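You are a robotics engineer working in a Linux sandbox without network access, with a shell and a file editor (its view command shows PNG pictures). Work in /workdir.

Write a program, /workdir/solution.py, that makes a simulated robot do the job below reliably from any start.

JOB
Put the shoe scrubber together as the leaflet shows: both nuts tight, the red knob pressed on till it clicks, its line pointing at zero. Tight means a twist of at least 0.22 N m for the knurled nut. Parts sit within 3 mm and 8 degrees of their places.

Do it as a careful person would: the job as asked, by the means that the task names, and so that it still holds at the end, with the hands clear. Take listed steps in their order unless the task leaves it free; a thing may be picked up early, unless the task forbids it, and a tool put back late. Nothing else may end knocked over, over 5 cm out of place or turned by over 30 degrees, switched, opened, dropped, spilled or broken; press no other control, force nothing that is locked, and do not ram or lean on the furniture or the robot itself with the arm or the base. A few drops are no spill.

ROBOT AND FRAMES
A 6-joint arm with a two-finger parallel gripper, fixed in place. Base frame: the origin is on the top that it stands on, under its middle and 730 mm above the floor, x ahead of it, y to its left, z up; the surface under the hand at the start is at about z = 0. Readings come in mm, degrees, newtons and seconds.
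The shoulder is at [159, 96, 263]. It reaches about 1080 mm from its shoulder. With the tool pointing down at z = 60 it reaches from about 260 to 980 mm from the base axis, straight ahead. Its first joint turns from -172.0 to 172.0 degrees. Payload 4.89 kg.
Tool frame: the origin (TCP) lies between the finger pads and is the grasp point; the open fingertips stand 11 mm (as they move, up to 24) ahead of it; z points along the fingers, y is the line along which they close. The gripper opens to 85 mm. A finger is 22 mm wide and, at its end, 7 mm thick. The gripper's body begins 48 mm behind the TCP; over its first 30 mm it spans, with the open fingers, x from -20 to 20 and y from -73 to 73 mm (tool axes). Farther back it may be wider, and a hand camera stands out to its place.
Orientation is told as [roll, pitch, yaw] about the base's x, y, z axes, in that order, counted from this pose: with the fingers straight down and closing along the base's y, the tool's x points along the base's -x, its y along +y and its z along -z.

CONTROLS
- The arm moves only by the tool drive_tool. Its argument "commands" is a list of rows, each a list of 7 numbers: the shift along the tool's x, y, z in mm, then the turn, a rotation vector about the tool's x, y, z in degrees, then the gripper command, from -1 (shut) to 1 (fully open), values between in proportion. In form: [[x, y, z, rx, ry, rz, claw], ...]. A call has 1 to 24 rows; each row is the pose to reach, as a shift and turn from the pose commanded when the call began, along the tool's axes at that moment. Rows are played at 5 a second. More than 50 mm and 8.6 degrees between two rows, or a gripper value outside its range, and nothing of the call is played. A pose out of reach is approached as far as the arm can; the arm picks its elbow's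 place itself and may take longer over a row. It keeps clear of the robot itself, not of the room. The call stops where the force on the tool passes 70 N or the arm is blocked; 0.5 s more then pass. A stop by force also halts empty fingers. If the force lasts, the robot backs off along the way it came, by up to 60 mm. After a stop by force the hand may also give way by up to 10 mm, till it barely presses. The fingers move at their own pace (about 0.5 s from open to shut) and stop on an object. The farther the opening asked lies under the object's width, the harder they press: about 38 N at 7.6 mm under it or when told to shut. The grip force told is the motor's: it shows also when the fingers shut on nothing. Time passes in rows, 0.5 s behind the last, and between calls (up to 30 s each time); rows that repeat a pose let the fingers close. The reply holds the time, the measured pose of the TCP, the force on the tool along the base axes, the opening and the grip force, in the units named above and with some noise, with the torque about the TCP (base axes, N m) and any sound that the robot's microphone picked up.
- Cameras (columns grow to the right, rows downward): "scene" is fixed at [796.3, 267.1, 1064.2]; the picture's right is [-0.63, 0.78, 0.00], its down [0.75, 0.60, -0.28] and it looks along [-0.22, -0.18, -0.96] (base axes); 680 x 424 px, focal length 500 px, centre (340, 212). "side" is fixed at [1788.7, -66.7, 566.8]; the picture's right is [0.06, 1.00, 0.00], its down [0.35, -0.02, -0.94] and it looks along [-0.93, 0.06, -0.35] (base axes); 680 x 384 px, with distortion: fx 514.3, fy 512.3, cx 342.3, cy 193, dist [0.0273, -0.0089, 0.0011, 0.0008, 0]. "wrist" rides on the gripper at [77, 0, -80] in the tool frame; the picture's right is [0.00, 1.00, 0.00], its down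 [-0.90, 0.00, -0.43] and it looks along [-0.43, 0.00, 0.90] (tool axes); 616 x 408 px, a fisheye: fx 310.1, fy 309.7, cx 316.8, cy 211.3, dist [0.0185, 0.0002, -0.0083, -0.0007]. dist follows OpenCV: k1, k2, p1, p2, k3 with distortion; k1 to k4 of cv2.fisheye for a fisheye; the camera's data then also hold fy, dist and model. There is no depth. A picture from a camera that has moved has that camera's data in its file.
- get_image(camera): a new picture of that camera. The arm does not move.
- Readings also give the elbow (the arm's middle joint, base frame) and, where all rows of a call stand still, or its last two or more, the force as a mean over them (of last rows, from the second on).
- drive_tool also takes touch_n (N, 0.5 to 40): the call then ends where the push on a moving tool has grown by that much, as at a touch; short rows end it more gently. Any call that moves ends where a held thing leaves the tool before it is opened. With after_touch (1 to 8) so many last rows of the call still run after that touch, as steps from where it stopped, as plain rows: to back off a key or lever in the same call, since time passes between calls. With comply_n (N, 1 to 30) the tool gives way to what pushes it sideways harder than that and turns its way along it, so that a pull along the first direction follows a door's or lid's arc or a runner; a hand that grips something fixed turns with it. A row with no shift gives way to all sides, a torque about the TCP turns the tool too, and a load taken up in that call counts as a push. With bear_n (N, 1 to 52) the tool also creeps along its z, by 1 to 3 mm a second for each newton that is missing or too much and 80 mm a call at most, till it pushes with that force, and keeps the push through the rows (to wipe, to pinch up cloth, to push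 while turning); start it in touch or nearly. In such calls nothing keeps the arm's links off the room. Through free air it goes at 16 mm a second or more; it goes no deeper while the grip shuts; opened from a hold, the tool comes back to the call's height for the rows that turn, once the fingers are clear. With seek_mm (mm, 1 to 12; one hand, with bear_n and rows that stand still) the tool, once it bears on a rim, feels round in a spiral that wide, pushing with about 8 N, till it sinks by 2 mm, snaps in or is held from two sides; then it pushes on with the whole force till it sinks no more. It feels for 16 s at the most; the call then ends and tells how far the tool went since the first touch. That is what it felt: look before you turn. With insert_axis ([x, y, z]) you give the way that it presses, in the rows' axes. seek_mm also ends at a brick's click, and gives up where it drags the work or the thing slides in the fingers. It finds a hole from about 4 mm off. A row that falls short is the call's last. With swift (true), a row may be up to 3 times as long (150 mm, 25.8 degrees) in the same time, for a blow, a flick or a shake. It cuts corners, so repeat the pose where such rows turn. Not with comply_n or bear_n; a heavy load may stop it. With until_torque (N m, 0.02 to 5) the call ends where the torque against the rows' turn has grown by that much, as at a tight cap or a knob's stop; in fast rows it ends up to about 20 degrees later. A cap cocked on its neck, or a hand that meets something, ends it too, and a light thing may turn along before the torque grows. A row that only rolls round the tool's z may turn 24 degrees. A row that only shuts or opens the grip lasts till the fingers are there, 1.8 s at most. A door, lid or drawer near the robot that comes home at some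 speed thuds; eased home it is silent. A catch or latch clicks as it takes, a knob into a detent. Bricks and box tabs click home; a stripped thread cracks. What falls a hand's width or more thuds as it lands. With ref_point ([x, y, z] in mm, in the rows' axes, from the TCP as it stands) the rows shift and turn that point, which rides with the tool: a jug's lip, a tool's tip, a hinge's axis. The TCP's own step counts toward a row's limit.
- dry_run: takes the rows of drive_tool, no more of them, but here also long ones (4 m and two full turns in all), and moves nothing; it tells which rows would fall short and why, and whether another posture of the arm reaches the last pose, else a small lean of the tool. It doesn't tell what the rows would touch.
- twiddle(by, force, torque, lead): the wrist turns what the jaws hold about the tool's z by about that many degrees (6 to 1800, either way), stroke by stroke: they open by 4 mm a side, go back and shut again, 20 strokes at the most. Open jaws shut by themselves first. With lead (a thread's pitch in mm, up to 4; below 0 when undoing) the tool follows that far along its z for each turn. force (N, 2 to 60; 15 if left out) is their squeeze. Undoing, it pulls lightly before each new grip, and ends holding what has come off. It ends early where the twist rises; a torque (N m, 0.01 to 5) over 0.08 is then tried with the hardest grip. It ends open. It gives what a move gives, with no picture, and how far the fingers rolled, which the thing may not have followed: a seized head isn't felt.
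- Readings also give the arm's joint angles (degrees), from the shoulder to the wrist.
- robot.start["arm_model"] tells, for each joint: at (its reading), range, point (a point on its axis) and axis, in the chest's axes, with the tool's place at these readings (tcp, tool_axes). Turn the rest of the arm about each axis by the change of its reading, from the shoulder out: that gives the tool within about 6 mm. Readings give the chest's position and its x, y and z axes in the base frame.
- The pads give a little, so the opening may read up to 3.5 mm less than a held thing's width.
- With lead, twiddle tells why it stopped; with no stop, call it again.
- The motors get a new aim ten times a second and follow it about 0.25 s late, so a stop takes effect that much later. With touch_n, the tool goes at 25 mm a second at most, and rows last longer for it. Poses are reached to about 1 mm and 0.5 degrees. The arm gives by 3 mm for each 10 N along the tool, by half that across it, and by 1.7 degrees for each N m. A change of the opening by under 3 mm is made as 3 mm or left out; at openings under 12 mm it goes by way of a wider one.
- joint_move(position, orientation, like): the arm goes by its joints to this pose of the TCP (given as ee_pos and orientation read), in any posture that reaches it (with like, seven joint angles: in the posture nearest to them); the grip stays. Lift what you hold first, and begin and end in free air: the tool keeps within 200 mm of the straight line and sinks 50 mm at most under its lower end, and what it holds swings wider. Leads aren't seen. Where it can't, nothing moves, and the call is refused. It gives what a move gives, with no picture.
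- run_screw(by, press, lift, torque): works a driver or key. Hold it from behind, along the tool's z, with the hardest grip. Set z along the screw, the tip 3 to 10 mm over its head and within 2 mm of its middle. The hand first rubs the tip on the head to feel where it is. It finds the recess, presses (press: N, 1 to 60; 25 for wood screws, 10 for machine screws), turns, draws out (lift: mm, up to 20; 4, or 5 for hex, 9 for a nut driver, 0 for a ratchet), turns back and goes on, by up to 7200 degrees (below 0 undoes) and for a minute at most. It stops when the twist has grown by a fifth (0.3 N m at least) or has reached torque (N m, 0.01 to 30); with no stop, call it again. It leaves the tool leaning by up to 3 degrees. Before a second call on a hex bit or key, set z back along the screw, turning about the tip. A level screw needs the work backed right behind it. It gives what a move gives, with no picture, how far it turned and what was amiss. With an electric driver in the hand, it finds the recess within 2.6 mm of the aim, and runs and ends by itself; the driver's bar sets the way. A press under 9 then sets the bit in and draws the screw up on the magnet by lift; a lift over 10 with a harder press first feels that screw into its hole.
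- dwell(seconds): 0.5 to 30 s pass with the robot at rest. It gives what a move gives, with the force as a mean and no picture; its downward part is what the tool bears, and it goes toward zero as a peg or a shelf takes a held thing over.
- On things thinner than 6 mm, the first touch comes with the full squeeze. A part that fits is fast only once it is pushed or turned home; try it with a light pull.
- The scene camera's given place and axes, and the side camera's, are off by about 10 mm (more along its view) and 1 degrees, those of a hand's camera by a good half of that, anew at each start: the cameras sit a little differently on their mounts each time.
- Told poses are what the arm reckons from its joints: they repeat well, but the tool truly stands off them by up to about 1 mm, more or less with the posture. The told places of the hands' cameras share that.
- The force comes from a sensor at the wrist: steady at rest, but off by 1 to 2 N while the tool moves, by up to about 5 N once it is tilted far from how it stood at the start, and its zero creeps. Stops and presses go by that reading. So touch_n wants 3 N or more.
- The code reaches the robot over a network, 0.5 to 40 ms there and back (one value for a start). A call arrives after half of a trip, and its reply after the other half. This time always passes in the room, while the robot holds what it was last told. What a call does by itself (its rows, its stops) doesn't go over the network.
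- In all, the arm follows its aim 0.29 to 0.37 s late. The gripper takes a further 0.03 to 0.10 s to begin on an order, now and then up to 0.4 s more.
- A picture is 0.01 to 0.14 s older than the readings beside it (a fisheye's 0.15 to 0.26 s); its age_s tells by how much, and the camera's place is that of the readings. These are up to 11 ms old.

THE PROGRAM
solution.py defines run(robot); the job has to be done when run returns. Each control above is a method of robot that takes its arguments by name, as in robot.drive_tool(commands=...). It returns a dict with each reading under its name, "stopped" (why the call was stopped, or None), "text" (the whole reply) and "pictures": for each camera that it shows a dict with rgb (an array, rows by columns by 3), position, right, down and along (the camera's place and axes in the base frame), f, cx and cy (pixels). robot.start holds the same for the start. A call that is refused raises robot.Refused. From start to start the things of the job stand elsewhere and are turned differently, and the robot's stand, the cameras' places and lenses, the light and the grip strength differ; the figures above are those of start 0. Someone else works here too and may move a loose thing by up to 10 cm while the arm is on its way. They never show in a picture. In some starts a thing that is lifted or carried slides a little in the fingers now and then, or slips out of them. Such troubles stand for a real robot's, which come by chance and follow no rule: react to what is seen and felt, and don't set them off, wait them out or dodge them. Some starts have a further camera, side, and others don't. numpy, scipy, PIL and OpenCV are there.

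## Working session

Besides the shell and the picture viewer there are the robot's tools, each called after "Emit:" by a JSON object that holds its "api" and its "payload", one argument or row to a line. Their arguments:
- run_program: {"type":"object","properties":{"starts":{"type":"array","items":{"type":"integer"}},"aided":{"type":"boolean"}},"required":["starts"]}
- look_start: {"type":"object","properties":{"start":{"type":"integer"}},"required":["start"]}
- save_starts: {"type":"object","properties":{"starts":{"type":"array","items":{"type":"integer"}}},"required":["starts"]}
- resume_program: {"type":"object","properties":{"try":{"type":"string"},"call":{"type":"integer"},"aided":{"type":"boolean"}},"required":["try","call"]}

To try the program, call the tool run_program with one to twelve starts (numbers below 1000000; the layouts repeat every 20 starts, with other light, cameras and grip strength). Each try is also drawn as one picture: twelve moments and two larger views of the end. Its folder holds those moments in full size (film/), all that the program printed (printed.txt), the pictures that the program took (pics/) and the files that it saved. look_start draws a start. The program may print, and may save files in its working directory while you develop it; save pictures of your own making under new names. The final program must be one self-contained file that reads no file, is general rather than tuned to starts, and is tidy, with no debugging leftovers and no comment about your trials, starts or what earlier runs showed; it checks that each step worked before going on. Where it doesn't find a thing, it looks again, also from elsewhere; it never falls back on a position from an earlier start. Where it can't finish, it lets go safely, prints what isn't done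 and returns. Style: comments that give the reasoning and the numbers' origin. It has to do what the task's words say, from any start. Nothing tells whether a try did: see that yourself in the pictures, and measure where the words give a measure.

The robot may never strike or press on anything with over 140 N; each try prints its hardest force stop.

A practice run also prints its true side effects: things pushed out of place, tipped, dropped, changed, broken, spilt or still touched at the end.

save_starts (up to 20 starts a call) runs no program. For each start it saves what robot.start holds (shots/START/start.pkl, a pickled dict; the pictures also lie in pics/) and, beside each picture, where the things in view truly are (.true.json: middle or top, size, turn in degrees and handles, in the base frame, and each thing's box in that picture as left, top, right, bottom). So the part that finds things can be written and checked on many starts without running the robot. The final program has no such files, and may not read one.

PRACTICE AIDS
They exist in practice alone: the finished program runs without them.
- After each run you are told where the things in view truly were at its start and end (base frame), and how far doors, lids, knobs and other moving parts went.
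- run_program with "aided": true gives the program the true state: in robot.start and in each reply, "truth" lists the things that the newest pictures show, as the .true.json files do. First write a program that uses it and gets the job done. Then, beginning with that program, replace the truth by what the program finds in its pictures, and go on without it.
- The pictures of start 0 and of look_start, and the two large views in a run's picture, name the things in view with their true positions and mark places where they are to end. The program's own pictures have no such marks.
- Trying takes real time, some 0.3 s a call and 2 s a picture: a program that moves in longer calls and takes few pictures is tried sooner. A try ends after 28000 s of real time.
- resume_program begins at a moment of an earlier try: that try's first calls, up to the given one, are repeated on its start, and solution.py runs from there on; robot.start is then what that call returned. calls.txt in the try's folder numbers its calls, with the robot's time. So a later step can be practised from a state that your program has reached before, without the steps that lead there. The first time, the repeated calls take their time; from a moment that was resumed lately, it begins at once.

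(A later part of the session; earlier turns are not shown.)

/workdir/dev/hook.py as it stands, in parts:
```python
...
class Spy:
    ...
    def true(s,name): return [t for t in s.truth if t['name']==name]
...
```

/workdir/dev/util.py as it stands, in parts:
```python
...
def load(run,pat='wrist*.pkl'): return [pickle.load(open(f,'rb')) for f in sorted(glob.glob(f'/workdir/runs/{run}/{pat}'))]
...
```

View /workdir/tmp/a.png

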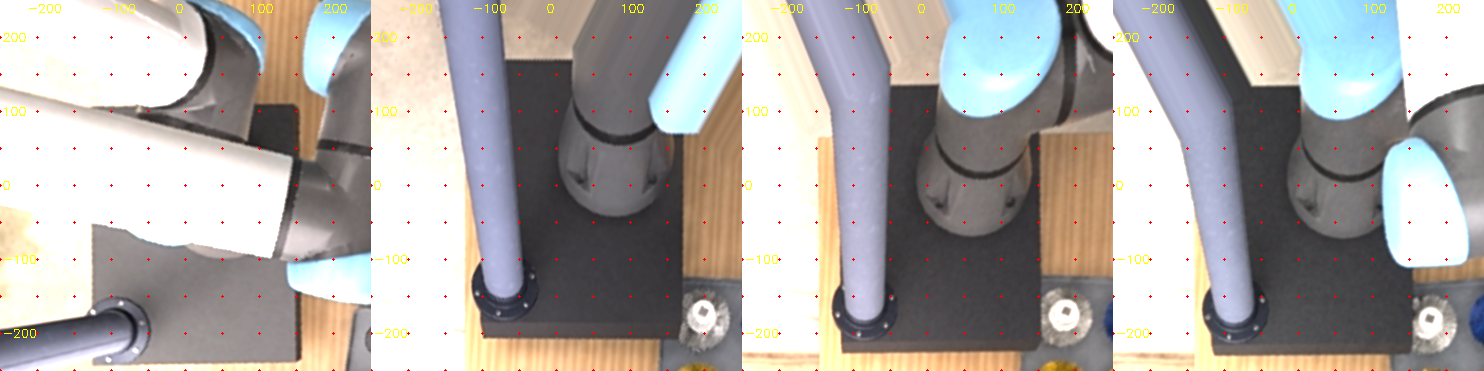

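```bash
cd /workdir; ls; cat src/a_head.py src/b_view.py
```

```text
dev
pics
runs
shots
solution.py
src
start0
tmp
"""Put the shoe scrubber together as its leaflet shows.

Order of the leaflet: seal collars, blue, yellow and white brush discs, knurled
nuts, splash guard, then speed knob and soap cup.

The hand camera is first calibrated against the arm's own motion. Every part is
then found by its colours, measured by fitting its edges, measured again in the
fingers, brought home by feel, and looked at in its place before the next step.

Lengths are in mm, angles in degrees, forces in N. A pose is a 4 x 4 matrix.
"""
import cv2
import numpy as np
from scipy.optimize import least_squares
from scipy.spatial.transform import Rotation

UP = np.array([0.0, 0.0, 1.0])


# ------------------------------------------------------------------ geometry

def wrap(angle, period=360.0):
    return (angle + period / 2) % period - period / 2


def rot(axis, angle):
    return Rotation.from_euler(axis, angle, degrees=True).as_matrix()


def pose(position, matrix=None):
    result = np.eye(4)
    result[:3, 3] = position
    if matrix is not None:
        result[:3, :3] = matrix
    return result


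def upright(x, y, z, yaw=0.0):
    return pose([x, y, z], rot('z', yaw))


def apply(frame, points):
    return np.asarray(points, float) @ frame[:3, :3].T + frame[:3, 3]


def inverse(frame):
    return pose(-frame[:3, :3].T @ frame[:3, 3], frame[:3, :3].T)


def yaw_of(frame):
    return np.degrees(np.arctan2(frame[1, 0] - frame[0, 1], frame[0, 0] + frame[1, 1]))


def tilt_of(frame):
    return np.degrees(np.arccos(np.clip(frame[2, 2], -1, 1)))


def heading(angle):
    return np.array([np.cos(np.radians(angle)), np.sin(np.radians(angle)), 0.0])


def apart(a, b):
    """Level distance between two points."""
    return float(np.hypot(a[0] - b[0], a[1] - b[1]))


def nudged(frame, step):
    """The frame shifted by step[:3] and turned by step[3:], along its own axes."""
    return frame @ pose(step[:3], Rotation.from_rotvec(step[3:], degrees=True).as_matrix())


def difference(start, end):
    """The step for which nudged(start, step) is end."""
    change = inverse(start) @ end
    return np.r_[change[:3, 3], Rotation.from_matrix(change[:3, :3]).as_rotvec(degrees=True)]


# ------------------------------------------------------------------ pictures

class View:
    """A picture with its camera. The hand camera's also knows the tool's pose."""

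    def __init__(self, picture, tool=None, opening=85.0, mount=np.zeros(6)):
        self.rgb = np.asarray(picture['rgb'], np.uint8)
        self.smooth = cv2.GaussianBlur(self.rgb.astype(np.float32), (0, 0), 0.7)
        self.focal = np.array([picture['f'], picture.get('fy', picture['f'])], float)
        self.centre = np.array([picture['cx'], picture['cy']], float)
        self.fisheye = picture.get('model') == 'fisheye'
        self.dist = np.asarray(picture.get('dist', np.zeros(4)), float)
        u, _, v = np.linalg.svd(np.stack([picture[k] for k in ('right', 'down', 'along')], 1))
        self.told = pose(picture['position'], u @ v)
        self.tool, self.opening = tool, opening
        self.remount(mount)

    def remount(self, mount):
        self.frame = nudged(self.told, mount)
        self.eye = self.frame[:3, 3]

    def bend(self, angle):
        """Factor by which the fisheye stretches a ray's angle off the axis."""
        a2, k = angle * angle, self.dist
        return 1 + a2 * (k[0] + a2 * (k[1] + a2 * (k[2] + a2 * k[3])))

    def project(self, points):
        q = (np.asarray(points, float) - self.eye) @ self.frame[:3, :3]
        if self.fisheye:
            radius = np.hypot(q[..., 0], q[..., 1]) + 1e-9
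            angle = np.minimum(np.arctan2(radius, q[..., 2]), 1.4)
            scale = angle * self.bend(angle) / radius
        else:
            scale = 1 / np.maximum(q[..., 2], 1e-3)
        return q[..., :2] * scale[..., None] * self.focal + self.centre

    def own_rays(self, pixels):
        m = (np.asarray(pixels, float) - self.centre) / self.focal
        radius = np.hypot(m[..., 0], m[..., 1]) + 1e-9
        angle = radius if self.fisheye else np.arctan(radius)
        if self.fisheye:
            for _ in range(6):
                angle = radius / self.bend(angle)
        return np.concatenate([m * (np.sin(angle) / radius)[..., None], np.cos(angle)[..., None]], -1)

    def at_height(self, point, z):
        """Where the line of sight through a point meets the height z."""
        ray = np.asarray(point, float) - self.eye
        return self.eye + ray * ((z - self.eye[2]) / ray[..., 2])[..., None]

    def sees(self, points):
        """Which points lie in the picture and are not behind the fingers."""
        points = np.asarray(points, float)
        uv = self.project(points)
        rows, columns = self.rgb.shape[:2]
        seen = (uv[..., 0] > 3) & (uv[..., 0] < columns - 4) & (uv[..., 1] > 3) & (uv[..., 1] < rows - 4)
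        if self.fisheye:
            # The lens's image circle ends 1.06 rad off its axis.
            seen &= np.linalg.norm((uv - self.centre) / self.focal, axis=-1) < 1.03
        if self.tool is not None:
            to_tool = inverse(self.tool)
            eye, ends = apply(to_tool, self.eye), apply(to_tool, points)
            for low, high in finger_boxes(self.opening):
                seen &= ~crosses_box(eye, ends, low, high)
        return seen

    def sample(self, uv):
        uv = np.asarray(uv, np.float32)
        return cv2.remap(self.smooth, uv[..., 0], uv[..., 1], cv2.INTER_CUBIC, borderMode=cv2.BORDER_REPLICATE)

    def flatten(self, frame, half_x, half_y, cell):
        """The x-y plane of a frame as a map (rows along y), its seen cells and their points."""
        x, y = np.meshgrid(np.arange(-half_x, half_x + cell / 2, cell), np.arange(-half_y, half_y + cell / 2, cell))
        points = apply(frame, np.stack([x, y, 0 * x], -1))
        return self.sample(self.project(points)), self.sees(points), points


def tip_reach(opening):
    """How far the fingertips stand ahead of the TCP: they swing on 57 mm links, from 11 to 24 mm."""
    return np.sqrt(56.8 ** 2 - (opening / 2 - 5.4) ** 2) - 32.3


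def finger_boxes(opening):
    """Boxes, in the tool's axes, around the pads, the knuckles and the palm."""
    tip, inner = tip_reach(opening), opening / 2
    boxes = [([-22, -75, -90], [22, 75, -46])]
    for side in (-1, 1):
        for x, y0, y1, z0, z1 in ((12, inner - 0.5, inner + 13, tip - 40, tip + 1.5),
                                  (21, inner - 9, inner + 36, -50, tip - 37)):
            boxes.append(([-x, min(side * y0, side * y1), z0], [x, max(side * y0, side * y1), z1]))
    return boxes


def crosses_box(eye, ends, low, high):
    """Whether the lines from eye to ends pass through an axis-parallel box."""
    way = ends - eye
    way = np.where(np.abs(way) < 1e-9, 1e-9, way)
    a, b = (np.asarray(low) - eye) / way, (np.asarray(high) - eye) / way
    enter, leave = np.minimum(a, b).max(-1), np.maximum(a, b).min(-1)
    return (enter < leave) & (enter < 1) & (leave > 0)


def calibrate(views):
    """The hand camera's true seat (a step in its own axes) and the share of matches that agree.

    The arm's motion between pictures is known, so the two rays to any spot seen
    twice must meet; the seat is the one that makes them meet best.
    """
    sift = cv2.SIFT_create(1500, contrastThreshold=0.015, enable_precise_upscale=True)
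    spots = []
    for view in views:
        view.remount(np.zeros(6))
        keys, looks = sift.detectAndCompute(cv2.cvtColor(view.smooth, cv2.COLOR_RGB2GRAY).astype(np.uint8), None)
        rays = view.own_rays(np.array([k.pt for k in keys]))
        clear = view.sees(apply(view.frame, rays * 300))
        spots.append((rays[clear], looks[clear]))
    first, second, rays_a, rays_b = [], [], [], []
    for i, one in enumerate(views):
        for j, other in enumerate(views[:i]):
            pairs = [(m.queryIdx, m.trainIdx) for m, n in cv2.BFMatcher().knnMatch(spots[i][1], spots[j][1], k=2)
                     if m.distance < 0.75 * n.distance]
            if not pairs:
                continue
            a, b = spots[i][0][np.array(pairs)[:, 0]], spots[j][0][np.array(pairs)[:, 1]]
            p, q = closest_points(one.eye, a @ one.frame[:3, :3].T, other.eye, b @ other.frame[:3, :3].T)
            # True matches lie on the table's things, and miss by no more than the seat's error explains.
            sound = (np.linalg.norm(p - q, axis=1) < 30) & (p[:, 2] > -60) & (p[:, 2] < min(one.eye[2], other.eye[2]) - 60)
            first += [i] * sound.sum()
            second += [j] * sound.sum()
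            rays_a.append(a[sound])
            rays_b.append(b[sound])
    if len(first) < 60:
        return np.zeros(6), 0
    rays_a, rays_b = np.vstack(rays_a), np.vstack(rays_b)

    def misses(seat):
        frames = np.array([nudged(view.told, seat) for view in views])
        a = np.einsum('nij,nj->ni', frames[first, :3, :3], rays_a)
        b = np.einsum('nij,nj->ni', frames[second, :3, :3], rays_b)
        between = frames[second, :3, 3] - frames[first, :3, 3]
        across_a, across_b = np.cross(between, a), np.cross(between, b)
        return views[0].focal[0] * (across_a * b).sum(1) / np.sqrt((across_a ** 2 + across_b ** 2).sum(1))

    # The seat is off by about 5 mm and 0.6 degrees; that weak pull settles what the views leave open.
    pull = 0.3 / np.array([5, 5, 5, 0.6, 0.6, 0.6])
    seat = np.zeros(6)
    for pixels in (4, 1, 0.5):
        seat = least_squares(lambda s: np.r_[misses(s), s * pull], seat, loss='cauchy', f_scale=pixels).x
    return seat, int((np.abs(misses(seat)) < 0.8).sum())


def closest_points(start_a, rays_a, start_b, rays_b):
    between = start_b - start_a
    cos = (rays_a * rays_b).sum(-1)
    along_a, along_b = rays_a @ between, rays_b @ between
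    sin2 = 1 - cos * cos + 1e-9
    return (start_a + rays_a * ((along_a - cos * along_b) / sin2)[..., None],
            start_b + rays_b * ((cos * along_a - along_b) / sin2)[..., None])
```

```bash
cd /workdir; cat src/c_fit.py src/d_models.py
```

```text
# ------------------------------------------------------------------ fitting edges
# An edge model is a table with one row a sample: point (3), direction along the
# edge (3), direction out of the surface (3) and what is expected across it.

DARK, BRIGHT, ANY, LINE, DOT, RED = range(6)  # inside is dark, bright, either; a bright line; a dark dot; inside is red


def edge_rows(points, along, out, kind):
    points = np.atleast_2d(np.asarray(points, float))
    return np.hstack([points, np.broadcast_to(along, points.shape), np.broadcast_to(out, points.shape),
                      np.full((len(points), 1), kind)])


def circle(radius, z, kind, count=36, at=(0, 0), hole=False):
    angle = (np.arange(count) + 0.5) * 2 * np.pi / count
    out = np.stack([np.cos(angle), np.sin(angle), 0 * angle], 1)
    return edge_rows(out * radius + [at[0], at[1], z], np.cross(UP, out), -out if hole else out, kind)


def line(start, end, out, kind, count):
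    start, end = np.array(start, float), np.array(end, float)
    share = (np.arange(count)[:, None] + 0.5) / count
    return edge_rows(start + (end - start) * share, (end - start) / np.linalg.norm(end - start), out, kind)


def rectangle(x0, x1, y0, y1, z, kind, counts, inset=0.0, hole=False):
    s = -1 if hole else 1
    return np.vstack([line([x0 + inset, y0, z], [x1 - inset, y0, z], [0, -s, 0], kind, counts[0]),
                      line([x0 + inset, y1, z], [x1 - inset, y1, z], [0, s, 0], kind, counts[0]),
                      line([x0, y0 + inset, z], [x0, y1 - inset, z], [-s, 0, 0], kind, counts[1]),
                      line([x1, y0 + inset, z], [x1, y1 - inset, z], [s, 0, 0], kind, counts[1])])


def facing(edges, eye):
    """Whether the wall under each sample is turned toward the eye."""
    return ((eye - edges[:, :3]) * edges[:, 6:9]).sum(1) > 0


def outline(edges, foot, eye):
    """Outline of a wall whose top edge is given: its foot where the wall is seen, else its top."""
    edges = edges.copy()
    edges[facing(edges, eye), 2] = foot
    return edges


def hidden_by_drum(points, eye, at, radius, z0, z1):
    """Whether an upright cylinder stands between the eye and the points."""
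    way = points - eye
    drop = np.minimum(way[:, 2], -1e-6)
    enter, leave = np.clip((z1 - eye[2]) / drop, 0, 1), np.clip((z0 - eye[2]) / drop, 0, 1)
    level = way[:, :2]
    share = np.clip(level @ (np.asarray(at) - eye[:2]) / ((level ** 2).sum(1) + 1e-9), enter, leave)
    return (leave > enter) & (np.linalg.norm(eye[:2] + level * share[:, None] - at, axis=1) < radius)


def edge_profiles(view, frame, edges, reach):
    """Strength of each sample's edge at half-pixel steps across it."""
    points = apply(frame, edges[:, :3])
    uv = view.project(points)
    along = view.project(points + 0.5 * edges[:, 3:6] @ frame[:3, :3].T) - uv
    along /= np.linalg.norm(along, axis=1, keepdims=True) + 1e-9
    across = np.stack([-along[:, 1], along[:, 0]], 1)
    out = view.project(points + 0.5 * edges[:, 6:9] @ frame[:3, :3].T) - uv
    across *= np.where((across * out).sum(1) < 0, -1, 1)[:, None]
    steps = np.arange(-2 * int(reach) - 5, 2 * int(reach) + 6) / 2
    row = uv[:, None] + across[:, None] * steps[:, None]
    colour = sum(view.sample(row + side * along[:, None]) for side in (-1, 0, 1)) / 3
    # The logarithm makes an edge on a black part count like one on a white part.
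    level = np.log(np.maximum(colour, 0) + 25)
    gain = 1 / (colour.mean((1, 2), keepdims=True) + 25)
    slope = (colour[:, 5:-3] - colour[:, 3:-5]) * gain
    grey = slope.mean(2)
    ridge = (level[:, 4:-4] - (level[:, :-8] + level[:, 8:]) / 2).mean(2)
    red = slope[..., 1:].mean(2) - slope[..., 0]
    kind = edges[:, 9, None]
    strength = np.select([kind == DARK, kind == BRIGHT, kind == LINE, kind == DOT, kind == RED],
                         [grey, -grey, ridge, -ridge, red], np.sqrt((slope ** 2).mean(2)))
    return uv, across, steps[4:-4], strength


def find_edges(view, frame, edges, reach):
    """For each sample: the pixel of the edge near it, the direction across, and its strength."""
    uv, across, steps, strength = edge_profiles(view, frame, edges, reach)
    middle = strength[:, 1:-1]
    peaks = (middle >= strength[:, :-2]) & (middle > strength[:, 2:])
    merit = np.where(peaks, middle, 0) * np.exp(-0.7 * (steps[1:-1] / reach) ** 2)
    best = merit.argmax(1)
    n = np.arange(len(uv))
    before, top, after = strength[n, best], strength[n, best + 1], strength[n, best + 2]
    shift = np.clip(0.5 * (before - after) / np.minimum(before - 2 * top + after, -1e-9), -0.5, 0.5)
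    offset = steps[best + 1] + shift / 2
    return uv + across * offset[:, None], across, np.where(merit[n, best] > 0, top, 0)


class Fit:
    """A fitted pose, the share of the model's edges found on it and how many were in sight."""

    def __init__(self, frame, share, count):
        self.frame, self.share, self.count = frame, share, count
        self.at, self.yaw = frame[:3, 3], yaw_of(frame)


def fit_edges(views, model, frame, leeway, reaches=(4, 3, 2, 2), anchor=None):
    """Move a model's frame till its edges lie on those of the pictures.

    model(eye) gives the edges seen from a point of its frame. leeway tells how
    far each of the six ways may plausibly differ from the anchor.
    """
    anchor = frame if anchor is None else anchor
    stiffness = 1 / np.maximum(np.asarray(leeway, float), 1e-3)
    share, count = 0.0, 0
    for reach in reaches:
        found = []
        for view in views:
            edges = model(apply(inverse(frame), view.eye))
            edges = edges[view.sees(apply(frame, edges[:, :3]))]
            if len(edges):
                found.append((view, edges[:, :3], *find_edges(view, frame, edges, reach)))
        if not found:
            return Fit(frame, 0.0, 0)
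        strength = np.concatenate([f[4] for f in found])

        def misses(trial):
            return np.concatenate([((view.project(apply(trial, points)) - uv) * across).sum(1)
                                   for view, points, uv, across, _ in found])

        for _ in range(3):
            miss = misses(frame)
            slopes = np.stack([misses(nudged(frame, 0.01 * way)) - miss for way in np.eye(6)], 1) / 0.01
            # Neighbouring samples err alike, so each counts as good to a pixel only.
            weight = np.clip(strength / 0.06, 0, 1) ** 2 / (1 + (miss / (0.3 * reach)) ** 2) ** 2
            normal = slopes.T @ (slopes * weight[:, None]) + np.diag(stiffness ** 2)
            pull = slopes.T @ (miss * weight) + stiffness ** 2 * difference(anchor, frame)
            frame = nudged(frame, -np.linalg.solve(normal, pull))
        # Grain makes peaks of about 0.015; a true edge stands out from that.
        share, count = float(np.mean((np.abs(misses(frame)) < 0.9) & (strength > 0.025))), len(strength)
    return Fit(frame, share, count)


# ------------------------------------------------------------------ the scrubber's shapes
# Measured on the parts. The base's frame lies on the table under its middle, x toward
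# the teal panel, y toward the guard's channel. A part's frame lies in the middle of its top.

PANEL_Z, DECK_Z = 57.5, 58.0
SPINDLES = ((-100.0, -14.0), (30.0, -14.0))
SPINDLE_HALF, SHOULDER_Z, SPINDLE_TOP = 6.0, 146.0, 164.0
RING, RING_TOP = (124.0, 42.0), 70.0
CHANNEL, CHANNEL_TOP = (-35.0, 62.0), 74.0
KNOB_PIN, KNOB_PIN_TOP = (124.0, -40.0), 70.0
HUB = 15.0  # radius of a collar's or disc's hub


def base_edges(eye, stacks=(DECK_Z, DECK_Z), guard=False):
    """Edges of the base that stay in sight when its spindles are stacked to these heights."""
    pin = np.array([*KNOB_PIN, PANEL_Z])
    drain = [[-35.2 + 6 * i, -58 + 6 * j, DECK_Z] for i in (-1, 0, 1) for j in (-1, 0, 1)]
    parts = [outline(circle(25.5, RING_TOP, DARK, 40, RING), PANEL_Z, eye),
             outline(circle(21.3, RING_TOP - 1.5, DARK, 40, RING, hole=True), PANEL_Z, eye),
             outline(rectangle(-140.3, 70.3, 54.5, 69.4, CHANNEL_TOP, DARK, (30, 4), 2), DECK_Z, eye),
             outline(circle(7.8, 59.0, ANY, 16, KNOB_PIN), PANEL_Z, eye),
             edge_rows(drain, [1, 0, 0], [0, 1, 0], DOT), edge_rows(drain, [0, 1, 0], [1, 0, 0], DOT),
             line(pin + [0, 18.5, 0], pin + [0, 21.5, 0], [1, 0, 0], LINE, 3)]
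    for (x, y), top in zip(SPINDLES, stacks):
        for i, j in ((1, 1), (1, -1), (-1, 1), (-1, -1)):
            corner = np.array([x + i * SPINDLE_HALF, y + j * SPINDLE_HALF])
            if top < 130 and ((eye[:2] - corner) * [i, j] > 0).any():
                parts.append(line([*corner, top + 4], [*corner, SHOULDER_Z - 5], [i, -j, 0], ANY, int(140 - top) // 6 + 2))
    edges = np.vstack(parts)
    hidden = np.zeros(len(edges), bool)
    for at, top in zip(SPINDLES, stacks):
        off_spindle = np.linalg.norm(edges[:, :2] - at, axis=1) > 12
        hidden |= off_spindle & hidden_by_drum(edges[:, :3], eye, at, 10, DECK_Z, SPINDLE_TOP + 8)
        if top > DECK_Z:
            hidden |= hidden_by_drum(edges[:, :3], eye, at, 44 if top > 80 else 27, DECK_Z, top - 2)
    if guard:
        hidden |= crosses_box(eye, edges[:, :3], [-137, 58, CHANNEL_TOP], [67, 66, 172])
    return edges[~hidden]


def square_hole(half, kind):
    return rectangle(-half, half, -half, half, 0, kind, (8, 8), 1.0, hole=True)


def collar_edges(eye):
    flange = outline(circle(24.8, -13.2, DARK, 36), -14.3, eye)
    return np.vstack([square_hole(6.9, ANY), circle(14.4, 0, ANY, 24),
                      flange[~hidden_by_drum(flange[:, :3], eye, (0, 0), HUB + 1, -13, 0)]])


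def disc_edges(eye):
    core = circle(22, -13, BRIGHT, 20)
    return np.vstack([square_hole(6.5, BRIGHT), circle(HUB, 0, ANY, 28),
                      core[~hidden_by_drum(core[:, :3], eye, (0, 0), HUB + 1, -13, 0)]])


def nut_edges(eye):
    return np.vstack([circle(8, 0, RED, 32), circle(15, -0.5, ANY, 20)])


def knob_edges(eye):
    """The knob's white line runs from its middle toward its y."""
    rim, face = circle(15.4, -1.5, RED, 40), circle(14.1, 0, ANY, 32)
    round_edges = np.vstack([rim[~facing(rim, eye)], face[facing(face, eye)]])
    return np.vstack([round_edges[(round_edges[:, 1] < 0) | (np.abs(round_edges[:, 0]) > 3)],
                      line([-1.3, 3.5, 0], [-1.3, 14, 0], [-1, 0, 0], BRIGHT, 10),
                      line([1.3, 3.5, 0], [1.3, 14, 0], [1, 0, 0], BRIGHT, 10),
                      line([-0.6, 2.2, 0], [0.6, 2.2, 0], [0, -1, 0], BRIGHT, 2)])


def cup_edges(eye):
    return np.vstack([circle(20.8, -0.7, ANY, 40), circle(18.4, -0.7, BRIGHT, 40, hole=True)])
```

```bash
cd /workdir; cat src/f_arm.py dev/hook.py dev/ex2.py dev/util.py dev/build.sh; ls dev runs
```

```text
# ------------------------------------------------------------------ the arm

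FINGERS_DOWN = np.diag([-1.0, 1.0, -1.0])
# From the robot's arm_model: first axis, shoulder height, upper arm, forearm, the wrist's
# offsets across and along the arm's plane, and the length from the wrist to the TCP.
AXIS = np.array([60.0, 0.0, 0.0])
SHOULDER_HEIGHT, UPPER_ARM, FOREARM, WRIST_ACROSS, WRIST_ALONG, HAND = 263.0, 425.0, 392.0, 133.8, 100.0, 242.0


def hand_pose(position, yaw, lean=0.0):
    """Fingers down; the camera sits opposite to heading(yaw). A positive lean lowers the camera's side."""
    return pose(position, rot('z', yaw) @ FINGERS_DOWN @ rot('y', -lean))


def posture(tool):
    """First joint, last joint, distance from shoulder to wrist, and the wrist's two ends for a tool pose."""
    wrist = tool[:3, 3] - HAND * tool[:3, 2]
    radius = max(apart(wrist, AXIS), WRIST_ACROSS + 1)
    first = np.degrees(np.arctan2(wrist[1], wrist[0] - AXIS[0]) - np.arcsin(WRIST_ACROSS / radius))
    across = heading(first + 90)
    outward = np.cross(tool[:3, 2], across)
    outward /= np.linalg.norm(outward)
    last = np.degrees(np.arctan2(outward @ tool[:3, 1], -outward @ tool[:3, 0]))
    forearm_end = wrist - WRIST_ALONG * outward - WRIST_ACROSS * across
    return first, last, np.linalg.norm(forearm_end - AXIS - SHOULDER_HEIGHT * UP), wrist, forearm_end


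class Arm:
    """The robot's controls, with rows worked out from the measured pose."""

    def __init__(self, robot):
        self.robot = robot
        self.claw = 1.0
        self.mount = np.zeros(6)
        self.read(robot.start)

    def read(self, reply):
        self.reply = reply
        self.tool = pose(reply['ee_pos'], rot('xyz', reply['orientation']) @ FINGERS_DOWN)
        self.at = self.tool[:3, 3]
        self.opening = reply['width']
        self.force = np.array(reply.get('mean force', reply['force']), float)
        self.stopped = reply['stopped']
        return reply

    def play(self, poses, hold=0, **options):
        rows = [[*map(float, difference(self.tool, p)), self.claw] for p in poses]
        return self.read(self.robot.drive_tool(commands=rows + rows[-1:] * hold, **options))

    def angles(self, tool):
        """Yaw, pitch and roll, the yaw counted so that it never winds past the last joint's ends."""
        angles = Rotation.from_matrix(tool[:3, :3] @ FINGERS_DOWN).as_euler('ZYX', degrees=True)
        first, last = posture(tool)[:2]
        angles[0] = first - last + wrap(angles[0] - first + last)
        return angles

    def path(self, target, step, turn):
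        start, end = self.angles(self.tool), self.angles(target)
        count = int(max(np.linalg.norm(target[:3, 3] - self.at) / step, np.linalg.norm(end - start) / turn)) + 1
        return [pose(self.at + (target[:3, 3] - self.at) * share, rot('ZYX', start + (end - start) * share) @ FINGERS_DOWN)
                for share in np.arange(1, count + 1) / count]

    def move(self, target, step=40.0, turn=7.5, hold=0, **options):
        """Go straight to a pose; false if something stopped the hand."""
        for _ in range(8):
            poses = self.path(target, step, turn)
            last = len(poses) <= 21
            self.play(poses[:21], hold if last else 0, **options)
            if self.stopped or last:
                break
        return not self.stopped

    def settle(self, target):
        """Close the gap left by a long move. The motors aim in steps of about 1.1 mm and 0.5 degrees."""
        for _ in range(3):
            gap = difference(self.tool, target)
            if apart(self.at, target[:3, 3]) < 0.7 and abs(gap[2]) < 1 and np.abs(gap[3:]).max() < 0.45:
                break
            self.move(target, hold=2)

    def set_opening(self, width, rows=3):
        self.claw = float(np.clip(width / 42.5 - 1, -1, 1))
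        self.play([self.tool] * rows)

    def look(self):
        picture = self.robot.get_image(camera='wrist')['pictures']['wrist']
        return View(picture, self.tool, self.opening, self.mount)


# ---- development hooks
import pickle as _pk, time as _tm
_LOG=open('log.txt','w')
def log(*a):
    with np.printoptions(suppress=True,precision=2,linewidth=200,legacy='1.25'): print(*a,file=_LOG,flush=True)
_STD=('stopped','text','time','ee_pos','orientation','force','mean force','wrist_torque','width','finger_force','joint angles','elbow',"joints allow a turn about the tool's z of",'chest position','chest axes','truth','pictures','arm_model')
class Spy:
    def __init__(s,robot): s.r=robot; s.start=robot.start; s.Refused=robot.Refused; s.n=0; s.k=0; s.last=robot.start; s.truth=robot.start.get('truth')
    def __getattr__(s,name):
        def call(**kw):
            r=getattr(s.r,name)(**kw); s.k+=1
            if r.get('truth') and r.get('pictures'): s.truth=r['truth']
            if name=='get_image':
                l=s.last; fn=f"{kw['camera']}{s.n:03d}"; s.n+=1; log(f'  #{s.k} PIC',fn)
                _pk.dump(dict(pic=r['pictures'][kw['camera']],p=np.array(l['ee_pos']),R=rot('xyz',l['orientation'])@FINGERS_DOWN,w=l['width'],truth=r.get('truth')),open(fn+'.pkl','wb'))
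            elif name=='dry_run': log(f'  #{s.k} dry',r['text'])
            else:
                s.last=r; o={k:v for k,v in kw.items() if k!='commands'}
                log(f'  #{s.k} {name[:5]}',len(kw.get('commands',[])),o or '','t',r['time'],r['ee_pos'],r['orientation'],'F',r.get('mean force',r['force']),'Tz',r['wrist_torque'][2],'w',r['width'],r['finger_force'],'j6',r['joint angles'][6],('STOP '+r['stopped']) if r['stopped'] else '',{k:v for k,v in r.items() if k not in _STD} or '')
            return r
        return call
    def true(s,name): return [t for t in s.truth if t['name']==name]
def true_frame(t): return upright(*t['centre'][:2],0 if t['name']=='scrubber base' else t['foot_top_z'][1],t['yaw'])
def facing_yaw(p): return posture(hand_pose(p,0))[0]
def calib(a,c):
    j=facing_yaw(c+[0,0,250]); V=[]
    a.move(pose([*a.at[:2],340],a.tool[:3,:3]))
    for d,t,u,v,z in((0,0,0,0,300),(-75,0,0,-50,260),(-150,15,0,0,240),(-20,-18,0,0,240),(70,18,0,50,240),(150,0,0,0,260),(60,-10,40,0,220)):
        a.move(hand_pose(c+u*heading(j)+v*heading(j+90)+[0,0,z],j+d,t),hold=3); V.append(a.look())
    a.mount,n=calibrate(V); log('mount',a.mount,n)
    for v in V: v.remount(a.mount)
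    return V
def pick(a,name,k,model,leeway,depth,yaw=None,w=56):
    T=true_frame(ALL[name][k]); c=T[:3,3].copy(); j=facing_yaw(c) if yaw is None else yaw
    a.move(pose([*a.at[:2],230],a.tool[:3,:3])); a.claw=w/42.5-1
    a.move(hand_pose([*(c+60*heading(j))[:2],230],j)); a.move(hand_pose(c+60*heading(j)+[0,0,70],j),hold=3); v1=a.look()
    a.move(hand_pose(c+[0,0,45],j),hold=3); v2=a.look()
    F=fit_edges([v1,v2],model,T,leeway,(5,4,3,2)); log(name,'fit',F.at,F.yaw,F.share,'true',T[:3,3],yaw_of(T))
    G=hand_pose(F.at+[0,0,23.8-depth],j); a.move(G,step=15,hold=1); a.settle(G); a.set_opening(0,5)
    held=inverse(a.tool)@F.frame
    a.move(pose(a.at+[0,0,50],a.tool[:3,:3]),step=15,hold=3); v=a.look()
    H=fit_edges([v],model,a.tool@held,[1,1,.2,.1,.1,leeway[5]]); log('held shift',difference(a.tool@held,H.frame),H.share)
    a.move(pose([*a.at[:2],235],a.tool[:3,:3]))
    return inverse(v.tool)@H.frame
import sys; sys.path.insert(0,'/workdir/dev')
from sol import *
import pickle,glob,json,time
from mont import mont
np.set_printoptions(suppress=True,linewidth=200,precision=2,legacy='1.25')
def load(run,pat='wrist*.pkl'): return [pickle.load(open(f,'rb')) for f in sorted(glob.glob(f'/workdir/runs/{run}/{pat}'))]
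def mkview(d,he=np.zeros(6)): return View(d['pic'],pose(d['p'],d['R']) if d['pic'].get('model')=='fisheye' else None,d.get('w') or d.get('r',{}).get('width',85),he)
def draw(view,frame,model,s=2,crop=None,found=True,im=None):
    im=cv2.resize(view.rgb[...,::-1],None,fx=s,fy=s,interpolation=cv2.INTER_CUBIC) if im is None else im
    e=model(apply(inverse(frame),view.eye)); P=apply(frame,e[:,:3]); ok=view.sees(P); uv=view.project(P)
    for p,o in zip(uv,ok): cv2.circle(im,tuple(int(round(v*16)) for v in (p+.5)*s-.5),16,(0,255,0) if o else (0,0,255),-1,cv2.LINE_AA,4)
    if crop:
        c=((view.project(frame[:3,3])+.5)*s).astype(int); im=np.pad(im,((crop,crop),(crop,crop),(0,0))); c=np.clip(c,0,[im.shape[1]-2*crop,im.shape[0]-2*crop])
        im=im[c[1]:c[1]+2*crop,c[0]:c[0]+2*crop].copy()
    return im
#!/bin/bash
cd /workdir; cat src/*.py > dev/sol.py
dev:
build.sh
cal0.py
ex1.py
ex2.py
ex3.py
ex4.py
hook.py
lib0.py
measure_base.py
measure_part.py
mont.py
ortho0.py
sol.py
util.py

runs:
002_start9
003_start9
004_start0
004_start11
005_start4
006_start4
007_start4
008_start4
```

View /workdir/start0/pics/000_scene.png

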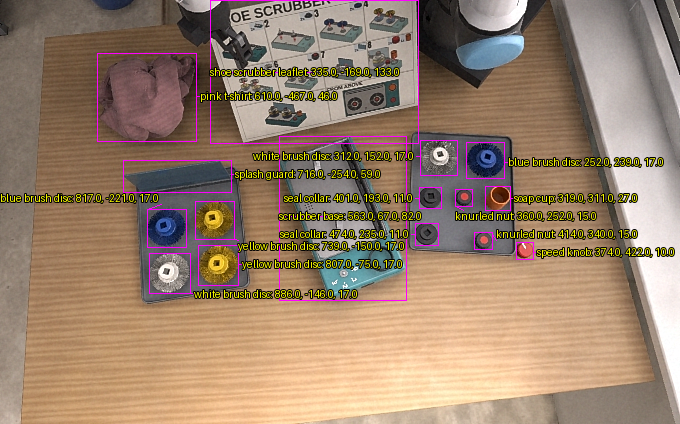

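```bash
cd /workdir; cat dev/mont.py; ls shots/18 shots/18/pics; python3 - <<'E'
import json,glob,numpy as np
for s in range(20):
    T={}
    for f in sorted(glob.glob(f'shots/{s}/pics/*.true.json')):
        d=json.load(open(f))
        d=d if isinstance(d,list) else d.get('things',d)
        for t in d: T[(t['name'],tuple(t['centre']))]=t
    L=list(T.values())
    def g(n): return [t for t in L if t['name']==n]
    b=g('scrubber base')[0]
    def r(t): return int(np.hypot(t['centre'][0]-60,t['centre'][1]))
    print(s,len(L),'base',b['centre'][:2],b['yaw'],'leaf',[(t['centre'][:2],t['yaw']) for t in g('shoe scrubber leaflet')],'guard',[(t['centre'][:2],t['yaw'],r(t)) for t in g('splash guard')], 'cams',[f.split('_')[-1][:-10] for f in glob.glob(f'shots/{s}/pics/*.true.json')])
E
```

```text
import sys,cv2,numpy as np,glob
# usage: mont.py out cols scale files...
def mont(ims,cols,out,scale=1):
    h=max(i.shape[0] for i in ims); w=max(i.shape[1] for i in ims)
    ims=[np.pad(i,((0,h-i.shape[0]),(0,w-i.shape[1]),(0,0))) for i in ims]
    while len(ims)%cols: ims.append(np.zeros_like(ims[0]))
    m=np.vstack([np.hstack(ims[j:j+cols]) for j in range(0,len(ims),cols)])
    if scale!=1: m=cv2.resize(m,None,fx=scale,fy=scale,interpolation=cv2.INTER_CUBIC if scale>1 else cv2.INTER_AREA)
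    cv2.imwrite(out,m)
if __name__=='__main__':
    mont([cv2.imread(f) for f in sys.argv[4:]],int(sys.argv[2]),sys.argv[1],float(sys.argv[3]))
shots/18:
pics
start.pkl

shots/18/pics:
000_scene.json
000_scene.png
000_scene.true.json
000_side.json
000_side.png
000_side.true.json
000_wrist.json
000_wrist.png
000_wrist.true.json
0 16 base [563.0, 67.0] 59.0 leaf [([335.0, -169.0], 141.0)] guard [([716.0, -254.0], 138.0, 703)] cams ['wrist', 'side', 'scene']
1 15 base [609.0, 43.0] 126.0 leaf [([357.0, -168.0], 136.0)] guard [([742.0, -282.0], 138.0, 738)] cams ['wrist', 'side', 'scene']
2 16 base [312.0, -489.0] -11.0 leaf [] guard [([439.0, -143.0], -83.0, 405)] cams ['wrist', 'side', 'scene']
3 15 base [432.0, 440.0] -92.0 leaf [] guard [([881.0, 326.0], -167.0, 883)] cams ['wrist', 'side', 'scene']
4 16 base [620.0, 54.0] 42.0 leaf [([344.0, -194.0], 125.0)] guard [([714.0, -258.0], 128.0, 703)] cams ['wrist', 'side', 'scene']
5 16 base [615.0, 11.0] -159.0 leaf [([360.0, -164.0], 135.0)] guard [([779.0, -315.0], 145.0, 784)] cams ['wrist', 'side', 'scene']
6 15 base [470.0, 471.0] 102.0 leaf [([386.0, 115.0], -171.0)] guard [([813.0, 318.0], 179.0, 817)] cams ['wrist', 'side', 'scene']
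7 14 base [342.0, -456.0] 88.0 leaf [] guard [([433.0, -134.0], -83.0, 396)] cams ['wrist', 'side', 'scene']
8 15 base [610.0, 18.0] 62.0 leaf [] guard [([743.0, -287.0], 127.0, 740)] cams ['wrist', 'side', 'scene']
9 15 base [337.0, 43.0] 96.0 leaf [([633.0, -1.0], -82.0)] guard [([416.0, 382.0], -86.0, 522)] cams ['wrist', 'side', 'scene']
10 16 base [228.0, -530.0] -17.0 leaf [([607.0, -533.0], -76.0)] guard [([384.0, -188.0], -86.0, 374)] cams ['wrist', 'side', 'scene']
11 15 base [477.0, 455.0] -86.0 leaf [([422.0, 138.0], 179.0)] guard [([797.0, 327.0], 173.0, 806)] cams ['wrist', 'side', 'scene']
12 16 base [234.0, -498.0] 171.0 leaf [([609.0, -541.0], -87.0)] guard [([384.0, -213.0], -93.0, 387)] cams ['wrist', 'side', 'scene']
13 16 base [309.0, -438.0] -162.0 leaf [([645.0, -500.0], -96.0)] guard [([418.0, -150.0], -84.0, 388)] cams ['wrist', 'side', 'scene']
14 14 base [230.0, -495.0] -172.0 leaf [] guard [([383.0, -200.0], -89.0, 379)] cams ['wrist', 'side', 'scene']
15 14 base [167.0, -517.0] -25.0 leaf [] guard [([389.0, -198.0], -88.0, 383)] cams ['wrist', 'side', 'scene']
16 16 base [515.0, 524.0] 58.0 leaf [([467.0, 110.0], -169.0)] guard [([848.0, 309.0], -179.0, 846)] cams ['wrist', 'side', 'scene']
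17 16 base [232.0, -483.0] -160.0 leaf [([586.0, -568.0], -89.0)] guard [([395.0, -205.0], -93.0, 392)] cams ['wrist', 'side', 'scene']
18 16 base [324.0, 39.0] -8.0 leaf [([650.0, 29.0], -94.0)] guard [([437.0, 406.0], -91.0, 554)] cams ['wrist', 'side', 'scene']
19 16 base [625.0, 71.0] -58.0 leaf [([374.0, -153.0], 136.0)] guard [([751.0, -297.0], 134.0, 752)] cams ['wrist', 'side', 'scene']
```

```bash
cd /workdir; python3 dev/mont.py tmp/m.png 3 0.9 shots/{2,3,9,10,15,18}/pics/000_scene.png
```

```text
(no output)
```

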